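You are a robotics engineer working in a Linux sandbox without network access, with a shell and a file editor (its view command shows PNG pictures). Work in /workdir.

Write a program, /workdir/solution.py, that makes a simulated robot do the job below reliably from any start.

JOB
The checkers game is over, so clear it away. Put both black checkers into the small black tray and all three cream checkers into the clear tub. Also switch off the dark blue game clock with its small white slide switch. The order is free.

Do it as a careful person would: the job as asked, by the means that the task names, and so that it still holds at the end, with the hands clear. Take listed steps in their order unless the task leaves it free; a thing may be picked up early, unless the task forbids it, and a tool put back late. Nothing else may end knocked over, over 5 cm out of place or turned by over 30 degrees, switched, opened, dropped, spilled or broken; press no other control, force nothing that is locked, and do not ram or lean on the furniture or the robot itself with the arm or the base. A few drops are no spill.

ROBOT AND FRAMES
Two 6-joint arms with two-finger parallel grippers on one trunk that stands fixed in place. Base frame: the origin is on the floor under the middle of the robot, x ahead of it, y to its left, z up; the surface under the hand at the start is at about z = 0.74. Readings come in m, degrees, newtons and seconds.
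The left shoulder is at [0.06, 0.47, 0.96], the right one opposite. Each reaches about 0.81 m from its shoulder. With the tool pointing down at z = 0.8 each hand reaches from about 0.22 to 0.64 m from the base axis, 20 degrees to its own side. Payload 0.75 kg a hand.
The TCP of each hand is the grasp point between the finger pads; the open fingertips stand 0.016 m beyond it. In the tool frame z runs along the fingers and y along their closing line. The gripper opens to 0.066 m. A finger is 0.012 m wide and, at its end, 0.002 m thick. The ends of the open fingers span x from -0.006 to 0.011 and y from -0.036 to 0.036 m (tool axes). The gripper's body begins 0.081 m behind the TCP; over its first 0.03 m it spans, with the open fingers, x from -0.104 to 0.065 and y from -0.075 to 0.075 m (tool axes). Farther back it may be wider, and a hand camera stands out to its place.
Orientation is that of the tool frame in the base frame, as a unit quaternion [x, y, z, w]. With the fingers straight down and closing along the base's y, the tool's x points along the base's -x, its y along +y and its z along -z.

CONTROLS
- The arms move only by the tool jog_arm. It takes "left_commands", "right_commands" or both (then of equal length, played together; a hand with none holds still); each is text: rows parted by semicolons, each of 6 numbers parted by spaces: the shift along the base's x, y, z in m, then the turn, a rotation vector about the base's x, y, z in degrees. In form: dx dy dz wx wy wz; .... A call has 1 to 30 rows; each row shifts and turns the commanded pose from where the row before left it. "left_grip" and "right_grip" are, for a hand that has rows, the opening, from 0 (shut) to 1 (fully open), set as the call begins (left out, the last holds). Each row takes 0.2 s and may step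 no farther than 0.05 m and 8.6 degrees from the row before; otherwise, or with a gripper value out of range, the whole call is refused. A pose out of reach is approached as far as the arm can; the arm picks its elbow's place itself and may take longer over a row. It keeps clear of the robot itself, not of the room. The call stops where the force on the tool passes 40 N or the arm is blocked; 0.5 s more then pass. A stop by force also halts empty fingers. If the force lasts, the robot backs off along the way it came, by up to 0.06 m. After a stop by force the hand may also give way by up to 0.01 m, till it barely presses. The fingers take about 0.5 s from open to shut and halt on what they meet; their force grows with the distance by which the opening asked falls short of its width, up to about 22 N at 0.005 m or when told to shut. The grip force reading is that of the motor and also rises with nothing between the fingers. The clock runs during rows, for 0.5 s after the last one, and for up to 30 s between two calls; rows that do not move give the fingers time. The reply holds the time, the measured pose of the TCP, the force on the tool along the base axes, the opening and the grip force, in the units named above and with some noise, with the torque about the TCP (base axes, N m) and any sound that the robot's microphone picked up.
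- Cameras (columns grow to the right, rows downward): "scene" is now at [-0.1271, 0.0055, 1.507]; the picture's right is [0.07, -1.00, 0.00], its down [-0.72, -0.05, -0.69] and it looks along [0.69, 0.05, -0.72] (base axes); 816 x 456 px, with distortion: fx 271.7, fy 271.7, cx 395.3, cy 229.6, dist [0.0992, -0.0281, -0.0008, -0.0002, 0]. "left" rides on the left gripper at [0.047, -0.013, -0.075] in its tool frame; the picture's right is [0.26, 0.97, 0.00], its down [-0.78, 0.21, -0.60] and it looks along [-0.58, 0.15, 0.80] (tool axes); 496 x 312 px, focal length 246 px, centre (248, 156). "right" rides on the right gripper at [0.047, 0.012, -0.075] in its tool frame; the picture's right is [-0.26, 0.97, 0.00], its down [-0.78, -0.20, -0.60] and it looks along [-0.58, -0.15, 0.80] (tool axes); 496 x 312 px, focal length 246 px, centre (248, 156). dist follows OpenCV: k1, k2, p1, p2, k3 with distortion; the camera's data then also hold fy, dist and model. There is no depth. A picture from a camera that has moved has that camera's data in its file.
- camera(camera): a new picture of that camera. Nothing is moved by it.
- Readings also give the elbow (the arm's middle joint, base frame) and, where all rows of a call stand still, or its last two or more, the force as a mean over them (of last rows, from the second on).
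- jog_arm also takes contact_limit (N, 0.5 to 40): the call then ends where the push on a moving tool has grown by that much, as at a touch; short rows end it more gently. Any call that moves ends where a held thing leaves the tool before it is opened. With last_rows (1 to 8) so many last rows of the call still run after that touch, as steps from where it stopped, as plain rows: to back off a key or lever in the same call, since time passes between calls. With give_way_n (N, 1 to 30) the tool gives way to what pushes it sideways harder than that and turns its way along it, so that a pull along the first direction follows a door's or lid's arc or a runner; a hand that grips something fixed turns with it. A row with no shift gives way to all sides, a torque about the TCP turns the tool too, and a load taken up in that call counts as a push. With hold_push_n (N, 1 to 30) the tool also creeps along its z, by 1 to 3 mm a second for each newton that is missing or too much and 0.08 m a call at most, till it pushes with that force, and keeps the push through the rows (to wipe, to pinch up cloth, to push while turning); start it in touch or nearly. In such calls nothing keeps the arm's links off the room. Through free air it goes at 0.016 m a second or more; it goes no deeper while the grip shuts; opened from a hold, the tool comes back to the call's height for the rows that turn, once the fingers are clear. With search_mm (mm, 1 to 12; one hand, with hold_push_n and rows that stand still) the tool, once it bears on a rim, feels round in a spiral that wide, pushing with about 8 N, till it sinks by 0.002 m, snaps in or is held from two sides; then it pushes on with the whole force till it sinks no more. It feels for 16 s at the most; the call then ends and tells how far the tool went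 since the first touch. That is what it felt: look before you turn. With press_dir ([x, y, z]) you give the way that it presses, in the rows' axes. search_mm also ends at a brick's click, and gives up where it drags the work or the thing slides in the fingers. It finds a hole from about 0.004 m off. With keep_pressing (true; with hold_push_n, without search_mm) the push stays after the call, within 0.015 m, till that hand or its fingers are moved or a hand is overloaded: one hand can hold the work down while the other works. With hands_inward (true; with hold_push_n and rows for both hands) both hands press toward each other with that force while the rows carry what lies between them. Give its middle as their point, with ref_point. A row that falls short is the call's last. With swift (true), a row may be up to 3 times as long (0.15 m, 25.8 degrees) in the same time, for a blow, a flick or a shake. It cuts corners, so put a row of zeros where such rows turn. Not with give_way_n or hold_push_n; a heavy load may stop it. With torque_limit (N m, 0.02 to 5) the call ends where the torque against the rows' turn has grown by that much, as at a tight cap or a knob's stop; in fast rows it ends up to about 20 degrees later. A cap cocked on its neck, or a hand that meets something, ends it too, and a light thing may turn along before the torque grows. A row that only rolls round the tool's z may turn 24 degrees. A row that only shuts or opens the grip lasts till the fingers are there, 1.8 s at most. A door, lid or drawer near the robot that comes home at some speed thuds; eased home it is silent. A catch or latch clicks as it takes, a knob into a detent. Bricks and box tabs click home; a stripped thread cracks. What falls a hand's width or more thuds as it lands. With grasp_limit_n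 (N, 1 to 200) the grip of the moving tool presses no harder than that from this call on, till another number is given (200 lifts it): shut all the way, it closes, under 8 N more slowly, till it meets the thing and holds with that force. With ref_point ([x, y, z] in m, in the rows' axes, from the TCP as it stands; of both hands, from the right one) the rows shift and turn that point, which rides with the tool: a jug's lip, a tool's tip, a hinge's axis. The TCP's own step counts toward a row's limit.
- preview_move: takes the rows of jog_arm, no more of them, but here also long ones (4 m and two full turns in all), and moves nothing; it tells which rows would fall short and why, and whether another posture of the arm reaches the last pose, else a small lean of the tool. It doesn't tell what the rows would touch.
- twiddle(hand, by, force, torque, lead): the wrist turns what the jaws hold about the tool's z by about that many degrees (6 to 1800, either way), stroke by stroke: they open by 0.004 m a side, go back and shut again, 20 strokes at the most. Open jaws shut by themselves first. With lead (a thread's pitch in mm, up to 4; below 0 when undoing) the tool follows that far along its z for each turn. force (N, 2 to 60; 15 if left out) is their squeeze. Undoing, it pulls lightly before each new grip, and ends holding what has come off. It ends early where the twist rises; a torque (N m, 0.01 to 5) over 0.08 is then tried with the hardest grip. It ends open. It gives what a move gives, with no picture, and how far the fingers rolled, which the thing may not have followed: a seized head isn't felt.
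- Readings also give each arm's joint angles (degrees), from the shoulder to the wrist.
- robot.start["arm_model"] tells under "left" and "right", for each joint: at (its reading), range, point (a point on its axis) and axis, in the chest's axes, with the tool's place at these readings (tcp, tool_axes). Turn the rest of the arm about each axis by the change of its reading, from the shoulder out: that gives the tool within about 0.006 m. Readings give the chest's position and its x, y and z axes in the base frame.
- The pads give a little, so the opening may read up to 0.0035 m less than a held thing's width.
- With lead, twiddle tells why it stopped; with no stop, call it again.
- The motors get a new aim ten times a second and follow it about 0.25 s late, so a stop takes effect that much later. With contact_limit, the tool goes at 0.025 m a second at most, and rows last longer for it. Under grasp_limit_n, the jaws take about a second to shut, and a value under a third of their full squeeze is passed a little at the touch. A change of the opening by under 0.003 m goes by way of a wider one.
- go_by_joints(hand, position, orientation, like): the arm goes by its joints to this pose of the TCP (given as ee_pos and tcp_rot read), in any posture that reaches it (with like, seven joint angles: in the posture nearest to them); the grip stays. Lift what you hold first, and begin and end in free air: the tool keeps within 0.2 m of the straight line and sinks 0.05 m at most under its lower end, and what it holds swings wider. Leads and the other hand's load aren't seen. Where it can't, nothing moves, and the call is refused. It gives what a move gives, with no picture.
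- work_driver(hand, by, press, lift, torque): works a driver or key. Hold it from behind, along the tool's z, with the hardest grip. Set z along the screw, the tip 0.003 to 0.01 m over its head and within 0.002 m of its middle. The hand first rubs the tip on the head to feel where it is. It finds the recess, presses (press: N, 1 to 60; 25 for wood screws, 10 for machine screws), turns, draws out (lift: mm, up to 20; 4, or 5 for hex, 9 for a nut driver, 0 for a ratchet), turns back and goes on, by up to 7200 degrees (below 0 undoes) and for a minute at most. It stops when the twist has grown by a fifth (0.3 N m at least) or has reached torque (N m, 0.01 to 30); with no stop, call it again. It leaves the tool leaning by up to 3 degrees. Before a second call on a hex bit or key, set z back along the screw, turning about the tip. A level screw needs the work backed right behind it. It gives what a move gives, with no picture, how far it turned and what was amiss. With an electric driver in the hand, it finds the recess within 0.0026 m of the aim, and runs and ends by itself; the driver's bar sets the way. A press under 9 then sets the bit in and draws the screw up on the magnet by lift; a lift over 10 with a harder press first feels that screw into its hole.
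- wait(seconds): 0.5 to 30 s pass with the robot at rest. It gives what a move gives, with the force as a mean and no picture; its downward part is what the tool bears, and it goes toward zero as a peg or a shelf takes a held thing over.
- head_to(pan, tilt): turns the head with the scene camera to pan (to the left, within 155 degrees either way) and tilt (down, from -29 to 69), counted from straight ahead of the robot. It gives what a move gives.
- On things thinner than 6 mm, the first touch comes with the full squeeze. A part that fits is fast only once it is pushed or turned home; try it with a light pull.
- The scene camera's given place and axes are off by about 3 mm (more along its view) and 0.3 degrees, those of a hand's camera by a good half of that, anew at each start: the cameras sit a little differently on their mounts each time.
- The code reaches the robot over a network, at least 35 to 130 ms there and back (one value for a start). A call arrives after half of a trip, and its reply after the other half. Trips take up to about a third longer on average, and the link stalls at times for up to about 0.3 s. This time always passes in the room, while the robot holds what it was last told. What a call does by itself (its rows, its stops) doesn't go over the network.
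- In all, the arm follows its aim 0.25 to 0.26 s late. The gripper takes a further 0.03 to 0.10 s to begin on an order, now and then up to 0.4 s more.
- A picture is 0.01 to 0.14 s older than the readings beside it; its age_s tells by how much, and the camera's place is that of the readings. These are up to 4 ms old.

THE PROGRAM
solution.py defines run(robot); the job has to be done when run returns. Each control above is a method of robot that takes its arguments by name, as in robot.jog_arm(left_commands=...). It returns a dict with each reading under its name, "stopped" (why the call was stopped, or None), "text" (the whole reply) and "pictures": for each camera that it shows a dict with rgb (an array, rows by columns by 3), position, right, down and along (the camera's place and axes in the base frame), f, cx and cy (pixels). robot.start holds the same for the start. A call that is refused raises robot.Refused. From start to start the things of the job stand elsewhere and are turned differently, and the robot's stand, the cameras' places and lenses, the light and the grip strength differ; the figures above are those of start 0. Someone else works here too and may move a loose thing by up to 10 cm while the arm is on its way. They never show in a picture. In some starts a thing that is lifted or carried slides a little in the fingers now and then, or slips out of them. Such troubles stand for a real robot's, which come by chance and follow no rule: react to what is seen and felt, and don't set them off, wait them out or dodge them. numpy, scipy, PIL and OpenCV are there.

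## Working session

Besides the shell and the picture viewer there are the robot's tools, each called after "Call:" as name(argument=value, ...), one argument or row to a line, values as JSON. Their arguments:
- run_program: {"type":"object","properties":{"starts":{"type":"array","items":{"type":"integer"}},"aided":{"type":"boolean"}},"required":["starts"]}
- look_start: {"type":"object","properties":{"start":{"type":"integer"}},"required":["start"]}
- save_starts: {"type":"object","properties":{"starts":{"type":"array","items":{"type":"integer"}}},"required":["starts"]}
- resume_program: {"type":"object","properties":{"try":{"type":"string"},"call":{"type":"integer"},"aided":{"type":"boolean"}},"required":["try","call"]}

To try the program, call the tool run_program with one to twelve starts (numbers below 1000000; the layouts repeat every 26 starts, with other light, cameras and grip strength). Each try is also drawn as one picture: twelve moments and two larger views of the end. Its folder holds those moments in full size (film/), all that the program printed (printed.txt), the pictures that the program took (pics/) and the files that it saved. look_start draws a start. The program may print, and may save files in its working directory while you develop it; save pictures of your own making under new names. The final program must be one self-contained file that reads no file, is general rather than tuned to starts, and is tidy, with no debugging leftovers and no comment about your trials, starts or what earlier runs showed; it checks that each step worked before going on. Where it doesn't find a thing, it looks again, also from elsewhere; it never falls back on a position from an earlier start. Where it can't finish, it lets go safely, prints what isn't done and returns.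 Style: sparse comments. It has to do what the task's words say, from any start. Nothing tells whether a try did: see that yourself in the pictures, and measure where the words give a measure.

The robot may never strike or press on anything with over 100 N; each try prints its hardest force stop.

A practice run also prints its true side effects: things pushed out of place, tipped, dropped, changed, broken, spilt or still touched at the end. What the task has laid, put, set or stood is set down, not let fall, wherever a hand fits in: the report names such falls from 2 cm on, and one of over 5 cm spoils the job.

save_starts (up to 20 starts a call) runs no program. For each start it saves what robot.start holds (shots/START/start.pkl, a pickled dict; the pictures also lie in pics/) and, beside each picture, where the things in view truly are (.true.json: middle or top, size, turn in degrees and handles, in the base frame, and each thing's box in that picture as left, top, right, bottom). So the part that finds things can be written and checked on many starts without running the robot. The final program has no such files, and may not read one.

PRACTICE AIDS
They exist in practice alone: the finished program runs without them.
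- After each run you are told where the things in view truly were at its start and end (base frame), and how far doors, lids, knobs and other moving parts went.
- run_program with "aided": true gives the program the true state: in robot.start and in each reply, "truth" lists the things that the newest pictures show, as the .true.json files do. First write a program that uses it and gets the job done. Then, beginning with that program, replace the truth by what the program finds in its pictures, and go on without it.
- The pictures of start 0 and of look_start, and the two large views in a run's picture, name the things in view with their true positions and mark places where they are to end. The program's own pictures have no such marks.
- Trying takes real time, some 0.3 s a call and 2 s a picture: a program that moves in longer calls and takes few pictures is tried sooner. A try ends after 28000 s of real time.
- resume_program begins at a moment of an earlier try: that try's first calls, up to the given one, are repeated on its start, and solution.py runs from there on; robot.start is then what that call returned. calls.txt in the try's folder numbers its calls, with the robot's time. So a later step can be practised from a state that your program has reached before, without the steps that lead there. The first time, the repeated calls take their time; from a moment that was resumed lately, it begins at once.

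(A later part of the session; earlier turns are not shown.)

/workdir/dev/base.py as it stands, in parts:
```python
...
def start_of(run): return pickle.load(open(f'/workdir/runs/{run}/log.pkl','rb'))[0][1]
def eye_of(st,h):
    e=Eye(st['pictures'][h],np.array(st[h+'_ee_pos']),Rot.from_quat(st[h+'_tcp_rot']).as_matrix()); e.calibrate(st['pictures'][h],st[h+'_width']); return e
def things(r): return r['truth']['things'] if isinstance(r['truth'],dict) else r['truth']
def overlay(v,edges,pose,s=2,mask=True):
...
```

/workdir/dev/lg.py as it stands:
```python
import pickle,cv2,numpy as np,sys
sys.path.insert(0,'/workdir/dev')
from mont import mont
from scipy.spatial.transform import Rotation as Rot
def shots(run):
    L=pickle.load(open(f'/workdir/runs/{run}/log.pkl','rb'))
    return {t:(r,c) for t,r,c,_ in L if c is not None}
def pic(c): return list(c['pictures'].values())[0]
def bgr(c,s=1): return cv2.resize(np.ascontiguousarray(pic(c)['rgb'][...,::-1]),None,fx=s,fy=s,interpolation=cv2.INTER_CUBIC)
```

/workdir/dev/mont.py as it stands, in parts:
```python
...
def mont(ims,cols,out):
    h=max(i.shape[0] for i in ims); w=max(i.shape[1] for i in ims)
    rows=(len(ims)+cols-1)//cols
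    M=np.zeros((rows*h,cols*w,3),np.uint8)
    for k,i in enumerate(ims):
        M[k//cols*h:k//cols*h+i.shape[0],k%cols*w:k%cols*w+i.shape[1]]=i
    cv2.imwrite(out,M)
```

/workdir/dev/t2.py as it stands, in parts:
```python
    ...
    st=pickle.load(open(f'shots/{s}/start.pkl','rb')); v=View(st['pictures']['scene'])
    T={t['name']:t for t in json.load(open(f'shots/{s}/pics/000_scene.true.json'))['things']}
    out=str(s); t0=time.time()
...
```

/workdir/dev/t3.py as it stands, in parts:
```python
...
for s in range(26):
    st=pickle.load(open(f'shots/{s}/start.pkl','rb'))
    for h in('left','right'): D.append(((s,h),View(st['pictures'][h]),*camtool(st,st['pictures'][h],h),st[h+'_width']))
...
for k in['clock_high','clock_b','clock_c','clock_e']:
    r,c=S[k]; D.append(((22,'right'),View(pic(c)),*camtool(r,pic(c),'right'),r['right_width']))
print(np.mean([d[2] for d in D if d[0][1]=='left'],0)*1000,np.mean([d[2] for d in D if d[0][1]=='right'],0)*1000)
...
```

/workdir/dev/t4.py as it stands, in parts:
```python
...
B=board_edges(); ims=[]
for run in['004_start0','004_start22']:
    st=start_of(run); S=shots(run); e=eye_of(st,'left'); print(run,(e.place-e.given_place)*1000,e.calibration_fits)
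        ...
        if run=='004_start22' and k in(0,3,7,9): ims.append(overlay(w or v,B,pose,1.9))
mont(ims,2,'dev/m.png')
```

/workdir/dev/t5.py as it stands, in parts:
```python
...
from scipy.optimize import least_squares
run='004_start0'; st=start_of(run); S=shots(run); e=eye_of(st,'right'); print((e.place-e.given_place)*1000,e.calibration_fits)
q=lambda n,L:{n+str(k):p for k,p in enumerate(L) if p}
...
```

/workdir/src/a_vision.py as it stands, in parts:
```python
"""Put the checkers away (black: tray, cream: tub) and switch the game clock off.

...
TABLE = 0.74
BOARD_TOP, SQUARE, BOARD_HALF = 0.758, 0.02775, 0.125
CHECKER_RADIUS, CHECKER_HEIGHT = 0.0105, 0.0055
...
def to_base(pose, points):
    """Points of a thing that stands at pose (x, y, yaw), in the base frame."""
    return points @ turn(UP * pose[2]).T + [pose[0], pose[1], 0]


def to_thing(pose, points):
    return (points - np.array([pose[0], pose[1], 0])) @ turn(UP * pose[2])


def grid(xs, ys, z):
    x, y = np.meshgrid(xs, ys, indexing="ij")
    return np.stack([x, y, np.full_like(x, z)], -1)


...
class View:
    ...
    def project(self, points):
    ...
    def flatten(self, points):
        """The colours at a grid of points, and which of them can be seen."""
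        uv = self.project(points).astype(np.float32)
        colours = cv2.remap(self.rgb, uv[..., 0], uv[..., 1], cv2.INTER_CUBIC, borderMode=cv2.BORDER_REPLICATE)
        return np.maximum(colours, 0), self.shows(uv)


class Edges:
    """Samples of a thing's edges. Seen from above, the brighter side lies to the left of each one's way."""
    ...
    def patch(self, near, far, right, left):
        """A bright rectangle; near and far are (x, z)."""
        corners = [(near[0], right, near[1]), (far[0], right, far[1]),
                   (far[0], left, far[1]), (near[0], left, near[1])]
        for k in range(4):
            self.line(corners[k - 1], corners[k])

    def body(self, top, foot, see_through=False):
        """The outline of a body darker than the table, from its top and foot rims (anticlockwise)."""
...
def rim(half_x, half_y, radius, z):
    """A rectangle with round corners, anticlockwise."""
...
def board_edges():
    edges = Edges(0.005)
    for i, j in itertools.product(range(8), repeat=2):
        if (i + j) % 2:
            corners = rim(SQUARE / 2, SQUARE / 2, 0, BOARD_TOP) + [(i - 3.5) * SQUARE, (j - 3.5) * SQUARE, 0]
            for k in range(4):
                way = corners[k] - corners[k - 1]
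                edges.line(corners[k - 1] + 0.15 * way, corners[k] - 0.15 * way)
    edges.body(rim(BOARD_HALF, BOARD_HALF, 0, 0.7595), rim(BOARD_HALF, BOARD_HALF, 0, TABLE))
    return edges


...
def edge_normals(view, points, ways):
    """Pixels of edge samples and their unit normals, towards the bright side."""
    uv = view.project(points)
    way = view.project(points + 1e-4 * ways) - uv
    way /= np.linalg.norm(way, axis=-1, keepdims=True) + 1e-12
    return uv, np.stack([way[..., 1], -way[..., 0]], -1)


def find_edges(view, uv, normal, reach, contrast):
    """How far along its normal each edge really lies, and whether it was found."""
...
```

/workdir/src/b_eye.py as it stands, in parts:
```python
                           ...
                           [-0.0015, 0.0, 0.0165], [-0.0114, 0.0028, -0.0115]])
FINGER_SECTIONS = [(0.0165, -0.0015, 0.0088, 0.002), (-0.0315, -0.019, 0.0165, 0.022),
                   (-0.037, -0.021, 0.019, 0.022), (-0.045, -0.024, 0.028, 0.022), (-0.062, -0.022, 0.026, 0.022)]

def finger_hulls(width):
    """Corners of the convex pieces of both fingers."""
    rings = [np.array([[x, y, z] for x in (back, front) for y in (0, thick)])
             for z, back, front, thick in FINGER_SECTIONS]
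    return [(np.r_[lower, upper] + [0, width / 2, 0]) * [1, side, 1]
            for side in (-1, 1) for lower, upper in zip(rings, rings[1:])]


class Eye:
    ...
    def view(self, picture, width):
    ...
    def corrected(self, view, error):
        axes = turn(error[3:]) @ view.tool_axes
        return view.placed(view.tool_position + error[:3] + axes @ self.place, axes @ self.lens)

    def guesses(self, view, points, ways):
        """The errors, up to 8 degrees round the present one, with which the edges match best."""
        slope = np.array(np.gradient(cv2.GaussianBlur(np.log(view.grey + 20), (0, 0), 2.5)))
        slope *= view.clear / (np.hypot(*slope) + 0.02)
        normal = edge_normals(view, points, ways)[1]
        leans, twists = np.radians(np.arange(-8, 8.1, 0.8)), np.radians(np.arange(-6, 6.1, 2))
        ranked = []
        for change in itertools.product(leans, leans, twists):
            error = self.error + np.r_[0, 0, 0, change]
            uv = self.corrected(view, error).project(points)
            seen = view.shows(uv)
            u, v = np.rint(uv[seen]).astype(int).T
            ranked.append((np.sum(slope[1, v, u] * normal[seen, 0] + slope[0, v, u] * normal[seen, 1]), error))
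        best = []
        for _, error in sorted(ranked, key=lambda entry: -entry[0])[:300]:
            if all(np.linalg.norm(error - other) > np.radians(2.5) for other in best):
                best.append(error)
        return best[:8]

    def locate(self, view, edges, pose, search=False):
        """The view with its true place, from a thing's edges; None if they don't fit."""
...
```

```bash
cd /workdir; cat > dev/t6.py <<'E'
from base import *
from scipy.optimize import least_squares
G0=dict(lx0=-.0118,lz0=.7691,lx1=.0009,lz1=.7877,lyi=.0056,lyo=.0691,bx=.0074,by=.0115,dz=.7575,fx=-.0535,jx=-.0185,tx=.006,tz=.791,hy=.0799,fz=.742,bjx=-.018)
class E2(Edges):
    def line(s,a,b,face=UP):
        a,b=np.array(a,float),np.array(b,float); k=s.k; s.k+=1
        n=COUNT.setdefault(k,max(1,round(np.linalg.norm(b-a)/s.spacing)))
        s.points=np.r_[s.points,a+np.outer((np.arange(n)+.5)/n,b-a)]; s.ways=np.r_[s.ways,np.tile((b-a)/np.linalg.norm(b-a),(n,1))]; s.faces=np.r_[s.faces,np.tile(face,(n,1))]
COUNT={}
def clock(g):
    E=E2(.004); E.k=0
    for r,l in((-g['lyo'],-g['lyi']),(g['lyi'],g['lyo'])): E.patch((g['lx0'],g['lz0']),(g['lx1'],g['lz1']),r,l)
    for y in(-.006,.026,.058): E.patch((-.037-g['bx'],.763),(-.037+g['bx'],.763),y-g['by'],y+g['by'])
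    prof=[(g['fx'],g['dz']),(g['jx'],g['dz']),(g['tx'],g['tz']),(.03,g['tz'])]; h=g['hy']
    for s in(-1,1):
        for a,b in zip(prof,prof[1:]): E.line(*[(a[0],s*h,a[1]),(b[0],s*h,b[1])][::s],[0,-s,0])
        E.line(*[(g['fx'],s*h,g['fz']),(.054,s*h,g['fz'])][::s],[0,s,0])
    E.line((g['fx'],-h,g['dz']),(g['fx'],h,g['dz']),[1,0,0]); E.line((g['fx'],-h,g['fz']),(g['fx'],h,g['fz']),[-1,0,0])
    E.line((g['bjx'],-.075,g['dz']),(g['bjx'],.075,g['dz']))
    return E
D=[]
for run in['004_start0','004_start22']:
    st=start_of(run); S=shots(run); e=eye_of(st,'right')
    pose=np.r_[[t for t in things(st) if t['name']=='game clock'][0]['centre'][:2],0]
    D+=[(run+t,e,e.view(pic(c),r['right_width']),pose) for t,(r,c) in S.items() if 'clock' in t]
for s in [1,3,5,6,7,8,12,13,14]:
    st=pickle.load(open(f'shots/{s}/start.pkl','rb')); e=eye_of(st,'right')
    T={t['name']:t for t in json.load(open(f'shots/{s}/pics/000_scene.true.json'))['things']}
    D.append((str(s),e,e.view(st['pictures']['right'],.066),np.r_[T['game clock']['centre'][:2],0]))
g=dict(G0); n=len(g); ER={}
for it in range(3):
    E=clock(g); obs=[]; ims=[]
    for name,e,v,pose in D:
        e.error=ER.get(name,np.zeros(6)); w=e.locate(v,E,pose,name not in ER)
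        if it in(2,): print(name,e.error[:3]*1000,np.degrees(e.error[3:]),e.last[0],round(e.last[1],2))
        if w is None: continue
        ER[name]=e.error.copy()
        shown=np.sum(E.faces*(to_thing(pose,w.position)-E.points),1)>0
        uv,nr=edge_normals(w,to_base(pose,E.points),E.ways); off,f=find_edges(w,uv,nr,3,.06)
        obs.append((name,e,v,pose,uv+off[:,None]*nr,nr,f&shown))
        if name in('004_start0clock_b','004_start22clock_d','004_start22clock_e','004_start22clock_high'): ims.append(overlay(w,E,pose,1.5))
    def res(z):
        P=clock(dict(zip(g,z))).points; out=[]
        for i,(name,e,v,pose,uv,nr,f) in enumerate(obs):
            out.append(((e.corrected(v,z[n+6*i:n+6*i+6]).project(to_base(pose,P))-uv)*nr).sum(1)[f])
        return np.concatenate(out)
    sol=least_squares(res,np.r_[list(g.values()),np.concatenate([ER[o[0]] for o in obs])],x_scale=.001,loss='cauchy',f_scale=.5,max_nfev=12)
    g=dict(zip(g,sol.x)); print({k:round(float(v),4) for k,v in g.items()},np.median(abs(sol.fun)))
    for i,o in enumerate(obs): ER[o[0]]=sol.x[n+6*i:n+6*i+6]
mont(ims,2,'dev/m.png')
E
python3 dev/t6.py
```

```text
{'lx0': -0.0118, 'lz0': 0.769, 'lx1': 0.0005, 'lz1': 0.7881, 'lyi': 0.0057, 'lyo': 0.0688, 'bx': 0.0078, 'by': 0.0114, 'dz': 0.7573, 'fx': -0.0536, 'jx': -0.0173, 'tx': 0.0044, 'tz': 0.7914, 'hy': 0.0797, 'fz': 0.7435, 'bjx': -0.0179} 0.14348665042257608
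{'lx0': -0.0118, 'lz0': 0.7689, 'lx1': 0.0006, 'lz1': 0.7879, 'lyi': 0.0057, 'lyo': 0.0688, 'bx': 0.0078, 'by': 0.0114, 'dz': 0.7572, 'fx': -0.0536, 'jx': -0.0173, 'tx': 0.0045, 'tz': 0.7913, 'hy': 0.0797, 'fz': 0.7434, 'bjx': -0.018} 0.1372780735757562
004_start0clock_high [1.6 3.8 2.3] [-1.4 -1.4  4.7] 218 0.87
004_start0clock_a [0.6 2.7 1.3] [-1.1 -1.5  5. ] 184 1.0
004_start0clock_b [0.1 3.4 1.8] [-0.7 -1.1  5.3] 204 0.99
004_start0clock_c [-0.8  3.4  2.2] [-1.4 -1.3  4.8] 179 0.95
004_start0clock_d [-0.7  2.5  0.6] [-0.9 -2.3  5.5] 105 0.78
004_start0clock_e [ 1.2  0.2 -0.6] [-0.2 -1.2  5.7] 266 0.97
004_start22clock_high [2.4 0.5 3.4] [-0.   2.2 -0.8] 217 0.87
004_start22clock_a [-0.4 -1.2  1.8] [ 0.4  0.8 -0.6] 210 0.99
004_start22clock_b [ 0.4 -1.4  2.4] [-0.1  1.7 -1.1] 188 0.95
004_start22clock_c [-1.8  0.9  3.7] [-1.   1.1 -2.2] 155 0.96
004_start22clock_d [ 1.  -1.8  8.4] [ 1.2  4.3 -0.7] 88 0.68
004_start22clock_e [ 0.8 -1.9  1.1] [ 0.9  1.3 -0.7] 266 0.97
1 [-1.5 -0.4  2.8] [ 1.2  0.8 -0.1] 234 1.0
3 [ 6.9 -3.7  2.2] [-4.1  0.1  4.4] 266 0.97
5 [ 4.4 -3.4  2.6] [-0.9  1.7  5.8] 237 1.0
6 [1.9 3.2 2.3] [-1.4 -1.1  1.3] 196 0.97
7 [-0.7  2.8  1.8] [0.7 1.1 1.4] 227 0.96
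8 [ 0.8  5.7 -2. ] [-2.2 -2.9 -0.6] 217 0.99
12 [1.2 7.3 0.1] [-1.3 -1.   4.8] 240 1.0
13 [4.5 6.9 1. ] [-2.6 -2.9  0.9] 230 0.95
14 [-3.4  6.6  1.5] [ 1.8 -0.3  0.1] 218 0.96
{'lx0': -0.0118, 'lz0': 0.7689, 'lx1': 0.0006, 'lz1': 0.7879, 'lyi': 0.0057, 'lyo': 0.0688, 'bx': 0.0078, 'by': 0.0114, 'dz': 0.7572, 'fx': -0.0536, 'jx': -0.0174, 'tx': 0.0044, 'tz': 0.7913, 'hy': 0.0797, 'fz': 0.7434, 'bjx': -0.018} 0.13149535147188368
```

View /workdir/dev/m.png

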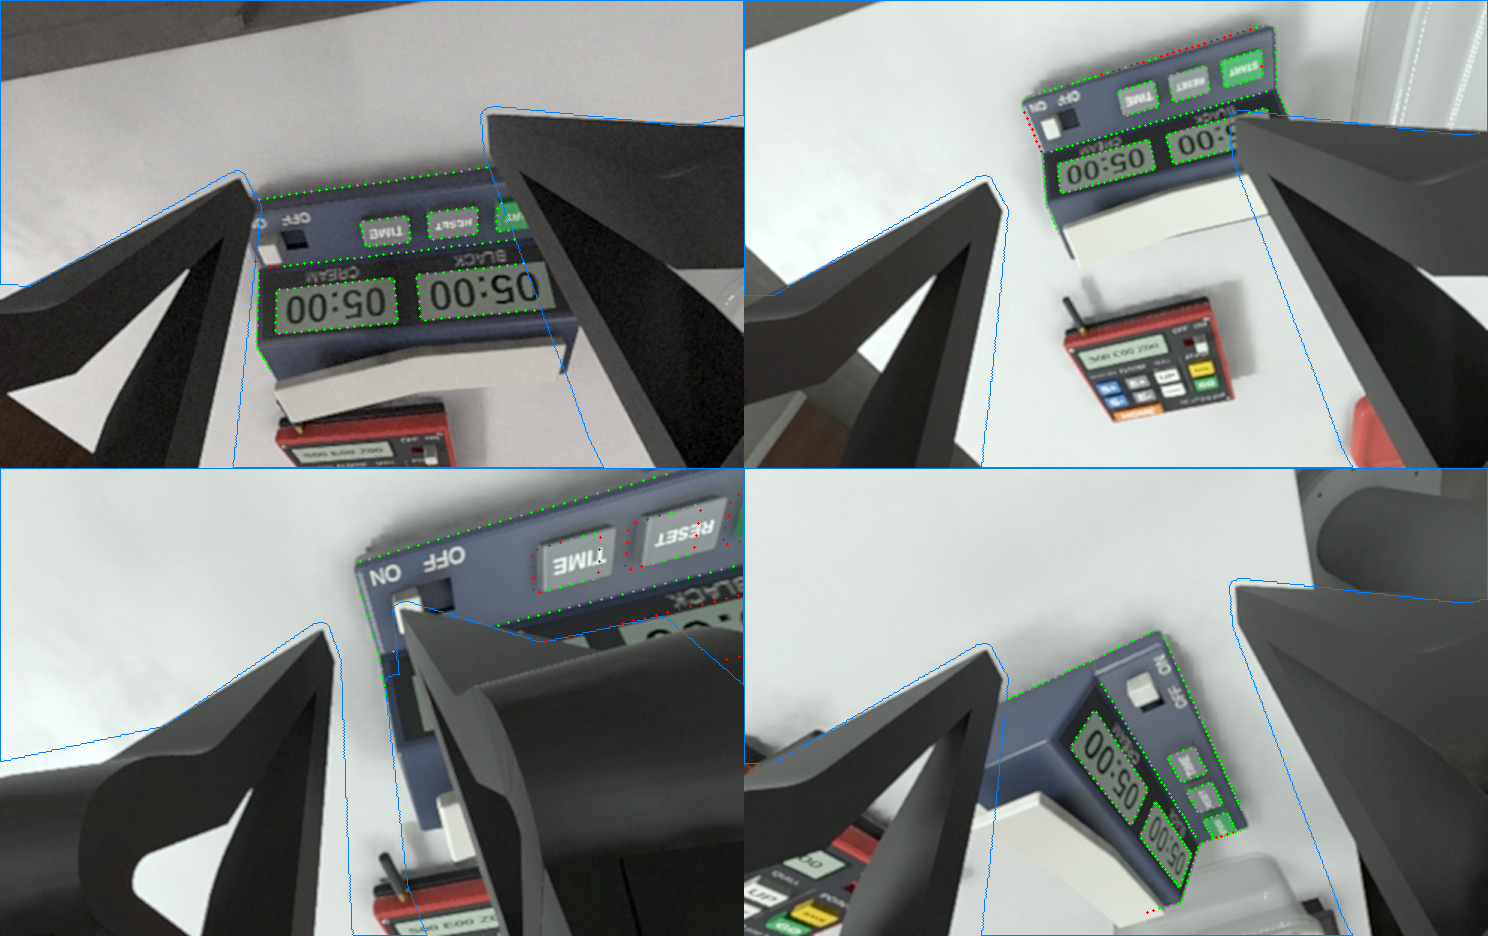

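```bash
cd /workdir; python3 - <<'E'
import re
s=open('src/a_vision.py').read()
s=s.replace('''    edges.body(rim(BOARD_HALF, BOARD_HALF, 0, 0.7595), rim(BOARD_HALF, BOARD_HALF, 0, TABLE))
    return edges
''','''    edges.body(rim(BOARD_HALF, BOARD_HALF, 0, 0.7595), rim(0.1245, 0.1245, 0, 0.745))
    return edges


def clock_edges():
    edges = Edges(0.004)
    for right, left in ((-0.0688, -0.0057), (0.0057, 0.0688)):
        edges.patch((-0.0118, 0.7689), (0.0006, 0.7879), right, left)
    for y in (-0.006, 0.026, 0.058):
        edges.patch((-0.0448, 0.763), (-0.0292, 0.763), y - 0.0114, y + 0.0114)
    front, half, foot, deck = -0.0536, 0.0797, 0.7434, 0.7572
    profile = [(front, deck), (-0.0174, deck), (0.0044, 0.7913), (0.03, 0.7913)]
    for side in (-1, 1):
        for (x0, z0), (x1, z1) in zip(profile, profile[1:]):
            edges.line(*[(x0, side * half, z0), (x1, side * half, z1)][::side], face=(0, -side, 0))
        edges.line(*[(front, side * half, foot), (-front, side * half, foot)][::side], face=(0, side, 0))
    edges.line((front, -half, deck), (front, half, deck), face=(1, 0, 0))
    edges.line((front, -half, foot), (front, half, foot), face=(-1, 0, 0))
    edges.line((-0.018, -0.075, deck), (-0.018, 0.075, deck))
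    return edges
''')
open('src/a_vision.py','w').write(s)
s=open('src/b_eye.py').read()
s=s.replace("np.radians(np.arange(-8, 8.1, 0.8)), np.radians(np.arange(-6, 6.1, 2))","np.radians(np.arange(-9, 9.1, 0.9)), np.radians(np.arange(-10, 10.1, 2))").replace("up to 8 degrees","up to 9 degrees")
s=s.replace('''    rings = [np.array([[x, y, z] for x in (back, front) for y in (0, thick)])
             for z, back, front, thick in FINGER_SECTIONS]''','''    rings = [np.array([[x, y, z] for x in (back, front) for y in (inner, outer)])
             for z, back, front, inner, outer in FINGER_SECTIONS]''')
s=s.replace('''FINGER_SECTIONS = [(0.0165, -0.0015, 0.0088, 0.002), (-0.0315, -0.019, 0.0165, 0.022),
                   (-0.037, -0.021, 0.019, 0.022), (-0.045, -0.024, 0.028, 0.022), (-0.062, -0.022, 0.026, 0.022)]''','''FINGER_SECTIONS = [(0.0165, -0.0015, 0.0088, 0.0, 0.002), (-0.0315, -0.019, 0.0165, 0.003, 0.022),
                   (-0.037, -0.021, 0.019, 0.003, 0.022), (-0.045, -0.024, 0.028, 0.003, 0.022),
                   (-0.062, -0.022, 0.026, 0.003, 0.022)]''')
open('src/b_eye.py','w').write(s)
E
cat > dev/t7.py <<'E'
from base import *
B=board_edges(); ims=[]
cell=.0006
def maps(v,P):
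    col,seen=v.flatten(P)
    L=np.log(col+20); g=cv2.GaussianBlur(L.mean(2),(0,0),.9); gx,gy=np.gradient(g)
    n=gx*gx+gy*gy+.015**2
    a=np.arange(-20,21)*cell; X,Y=np.meshgrid(a,a,indexing='ij'); r=np.hypot(X,Y)+1e-9
    ring=((r>.0025)&(r<.011))/np.sqrt(r); ring/=ring.sum()
    f=lambda i,k: cv2.filter2D(i.astype('float32'),-1,k.astype('float32'))
    sc=f((gx*gx-gy*gy)/n*seen,ring*(X*X-Y*Y)/r**2)+f(2*gx*gy/n*seen,ring*2*X*Y/r**2)
    yel=(L[...,0]+L[...,1])/2-L[...,2]
    return col,seen,sc,yel
for run in['004_start0','004_start22']:
    st=start_of(run); S=shots(run); e=eye_of(st,'left')
    b=np.array([t for t in things(st) if t['name']=='checkers board'][0]['centre'])+[0,.063,0]; pose=np.array([b[0],b[1],0])
    C=(np.array([(-3.5,3.5),(.5,3.5),(-1.5,-1.5),(.5,-3.5),(-3.5,-3.5)])*SQUARE+b[:2])
    for k,(t,(r,c)) in enumerate([x for x in S.items() if 'board' in x[0] or 'chk' in x[0]]):
        w=e.locate(e.view(pic(c),r['left_width']),B,pose,search=k==0)
        xs=np.arange(-.15,.15,cell); P=grid(xs+b[0],xs+b[1],BOARD_TOP+CHECKER_HEIGHT)
        col,seen,sc,yel=maps(w,P)
        pk=np.argwhere((sc==cv2.dilate(sc,np.ones((25,25))))&(sc>.08)&seen); out=[]; fp=0
        for i,j in pk:
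            d=P[i,j,:2]-C; m=np.argmin(np.hypot(*d.T))
            if np.hypot(*d[m])<.004: out.append('%d:%.2f(%.1f,%.1f)'%(m,sc[i,j],*d[m]*1000))
            else: fp=max(fp,sc[i,j])
        print('%-11s'%t,e.last[0],round(e.last[1],2),'fp %.2f'%fp,*sorted(out))
        if k in(0,1):
            ims.append((col[::-1,::-1,::-1]*seen[::-1,::-1,None]).clip(0,255).astype('uint8')); ims.append(cv2.cvtColor((sc[::-1,::-1]*500).clip(0,255).astype('uint8'),cv2.COLOR_GRAY2BGR))
mont(ims,4,'dev/m.png')
E
python3 dev/t7.py
```

```text
board_high  601 0.91 fp 0.44 0:0.41(-0.7,-0.5) 2:0.40(-0.4,-0.4) 3:0.42(-0.7,-0.1) 4:0.42(-0.7,-0.7)
board_mid   565 0.99 fp 0.37 0:0.60(-0.1,-2.3) 2:0.44(-0.4,-0.4) 3:0.41(-0.7,-0.7) 4:0.53(-0.1,-0.7)
chk0_hover  357 0.93 fp 0.33 0:0.42(-1.3,3.1)
chk0_low    296 0.91 fp 0.44
chk1_hover  194 0.99 fp 0.28 1:0.46(-1.3,2.5)
chk1_low    154 0.99 fp 0.26 1:0.42(-1.9,3.1)
chk2_hover  322 0.99 fp 0.26 2:0.53(-0.4,-0.4) 3:0.50(-0.7,-0.7) 4:0.52(-0.1,1.1)
chk2_low    244 0.97 fp 0.24 2:0.51(-0.4,0.2) 3:0.52(-0.7,-0.7) 4:0.54(-0.1,0.5)
chk3_hover  167 0.93 fp 0.25 3:0.50(-0.7,-0.1)
chk3_low    129 0.92 fp 0.25 3:0.49(-0.7,-0.1)
chk4_hover  141 0.89 fp 0.26 2:0.49(-0.4,0.2) 4:0.54(-0.1,-0.1)
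chk4_low    107 0.88 fp 0.24 2:0.51(-0.4,0.2) 4:0.53(-0.1,-0.7)
board_high  607 0.93 fp 0.49 0:0.38(-1.9,-2.3) 2:0.41(-0.4,-0.4) 4:0.44(-0.1,-0.7)
board_mid   536 0.97 fp 0.38 0:0.56(-0.7,-2.9) 2:0.42(-0.4,-0.4) 4:0.53(0.5,-0.7)
chk0_hover  298 0.89 fp 0.33 0:0.46(-2.5,2.5)
chk0_low    269 0.91 fp 0.29 0:0.45(-2.5,2.5)
chk1_hover  175 0.98 fp 0.27 1:0.47(-1.9,2.5)
chk1_low    149 0.99 fp 0.24 1:0.47(-1.9,1.9)
chk2_hover  339 0.98 fp 0.42 2:0.52(-0.4,-0.4) 3:0.48(-0.7,-0.7) 4:0.52(-0.1,1.1)
chk2_low    261 0.97 fp 0.25 2:0.53(-0.4,-0.4) 3:0.49(-0.7,-0.7) 4:0.53(0.5,0.5)
chk3_hover  173 0.95 fp 0.27 3:0.52(-0.7,-0.1)
chk3_low    144 0.94 fp 0.27 3:0.51(-0.7,-0.1)
chk4_hover  167 0.91 fp 0.24 2:0.49(-0.4,-0.4) 4:0.52(-0.1,-0.1)
chk4_low    137 0.87 fp 0.25 2:0.50(-0.4,0.2) 4:0.52(-0.7,-0.1)
```

View /workdir/dev/m.png

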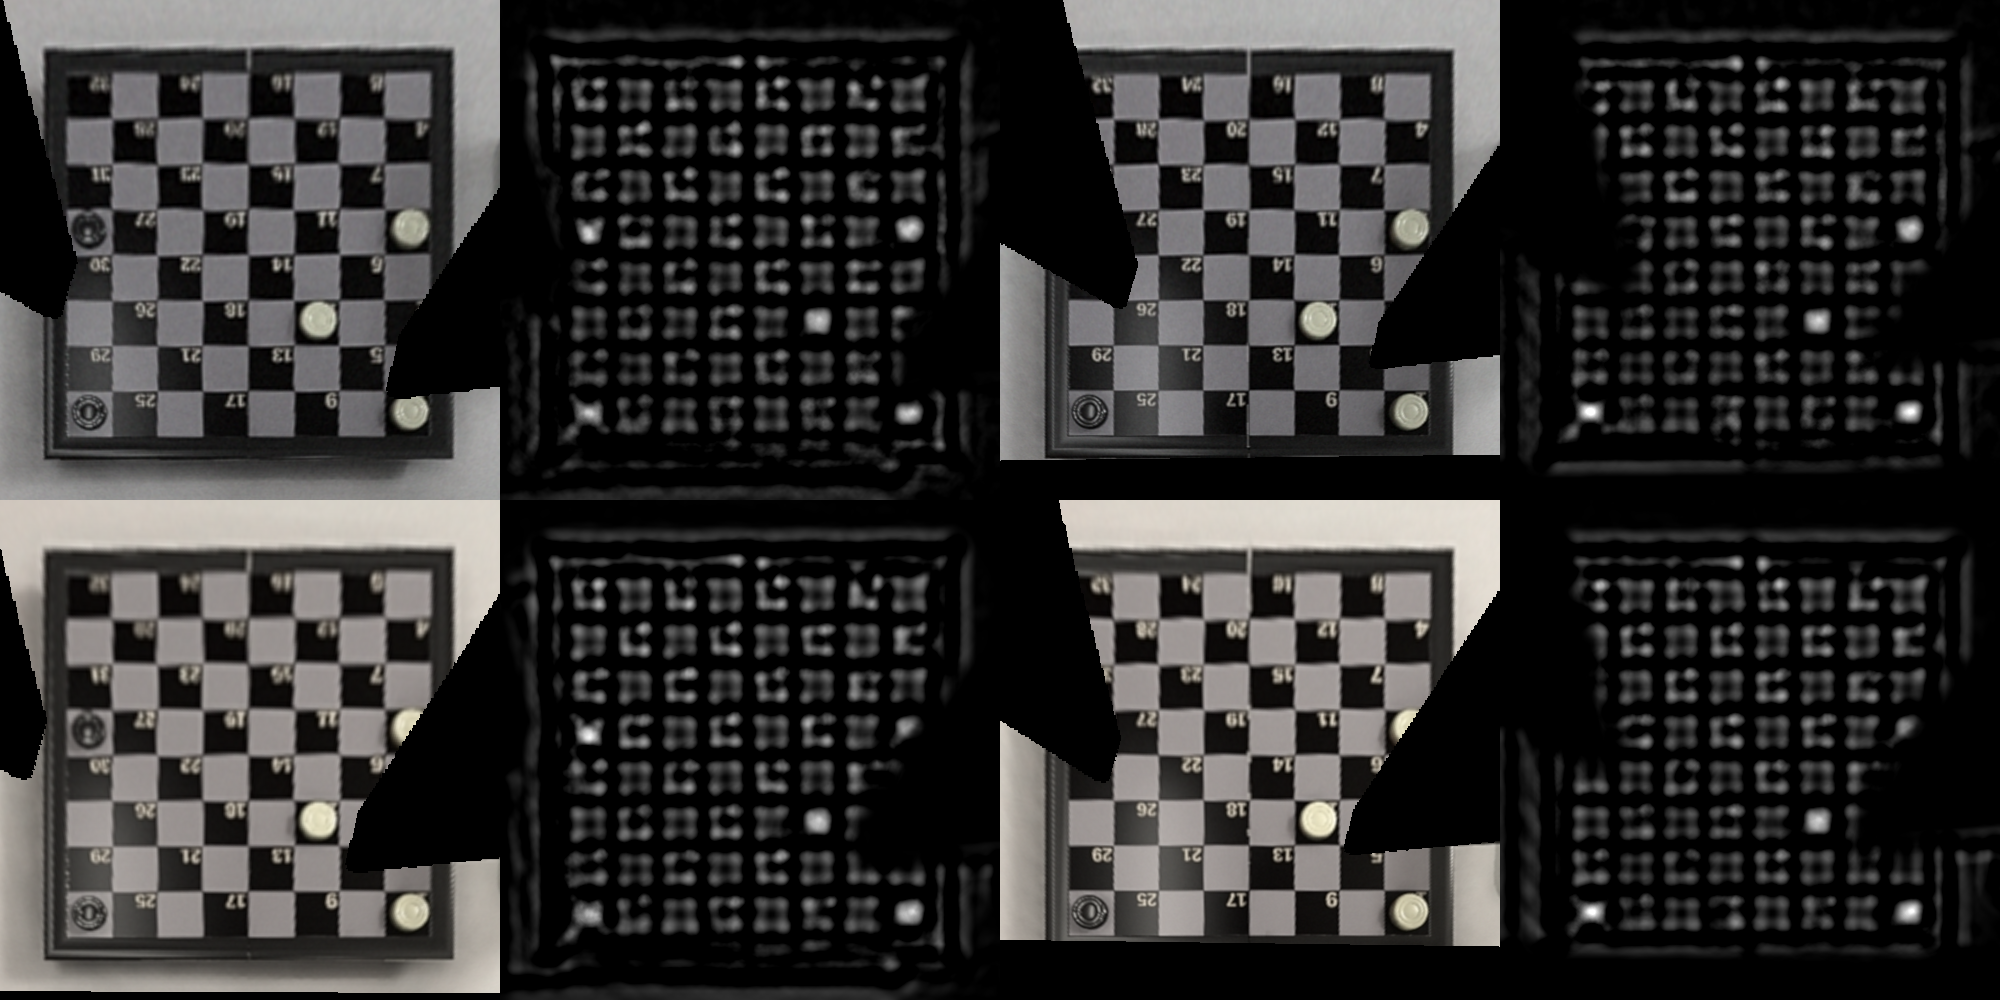

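```bash
cd /workdir; cat > dev/t8.py <<'E'
from base import *
B=board_edges(); ims=[]
for run in['004_start0','004_start22']:
    st=start_of(run); S=shots(run); e=eye_of(st,'left')
    b=np.array([t for t in things(st) if t['name']=='checkers board'][0]['centre'])+[0,.063,0]; pose=np.array([b[0],b[1],0])
    C=(np.array([(-3.5,3.5),(.5,3.5),(-1.5,-1.5),(.5,-3.5),(-3.5,-3.5)])*SQUARE+b[:2])
    for k,(t,(r,c)) in enumerate([x for x in S.items() if 'board' in x[0] or 'chk' in x[0]]):
        w=e.locate(e.view(pic(c),r['left_width']),B,pose,search=k==0)
        m={'board_mid':0,'chk0_low':0,'chk1_low':1,'chk2_low':2,'chk3_low':3}.get(t)
        if m is None: continue
        uv=w.project(np.r_[C[m],.761]); z=340/(np.linalg.norm(w.project(np.r_[C[m]+[.0,.0],.761]+w.axes[:,0]*.036)-uv))
        M=np.array([[z,0,190-z*uv[0]],[0,z,190-z*uv[1]]]); i=cv2.warpAffine((255*(w.rgb[...,::-1]/255)**.7).astype('uint8'),M,(380,380),flags=cv2.INTER_CUBIC)
        a=np.linspace(0,6.283,24,endpoint=False)
        for zz,col in((.758,(0,0,255)),(.7635,(0,255,0))):
            for q in w.project(np.c_[C[m][0]+.0105*np.cos(a),C[m][1]+.0105*np.sin(a),a*0+zz]): cv2.circle(i,tuple(np.rint(M@[*q,1]).astype(int).tolist()),1,col,-1)
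        ims.append(i)
mont(ims,5,'dev/m.png')
E
python3 dev/t8.py
```

```text
(no output)
```

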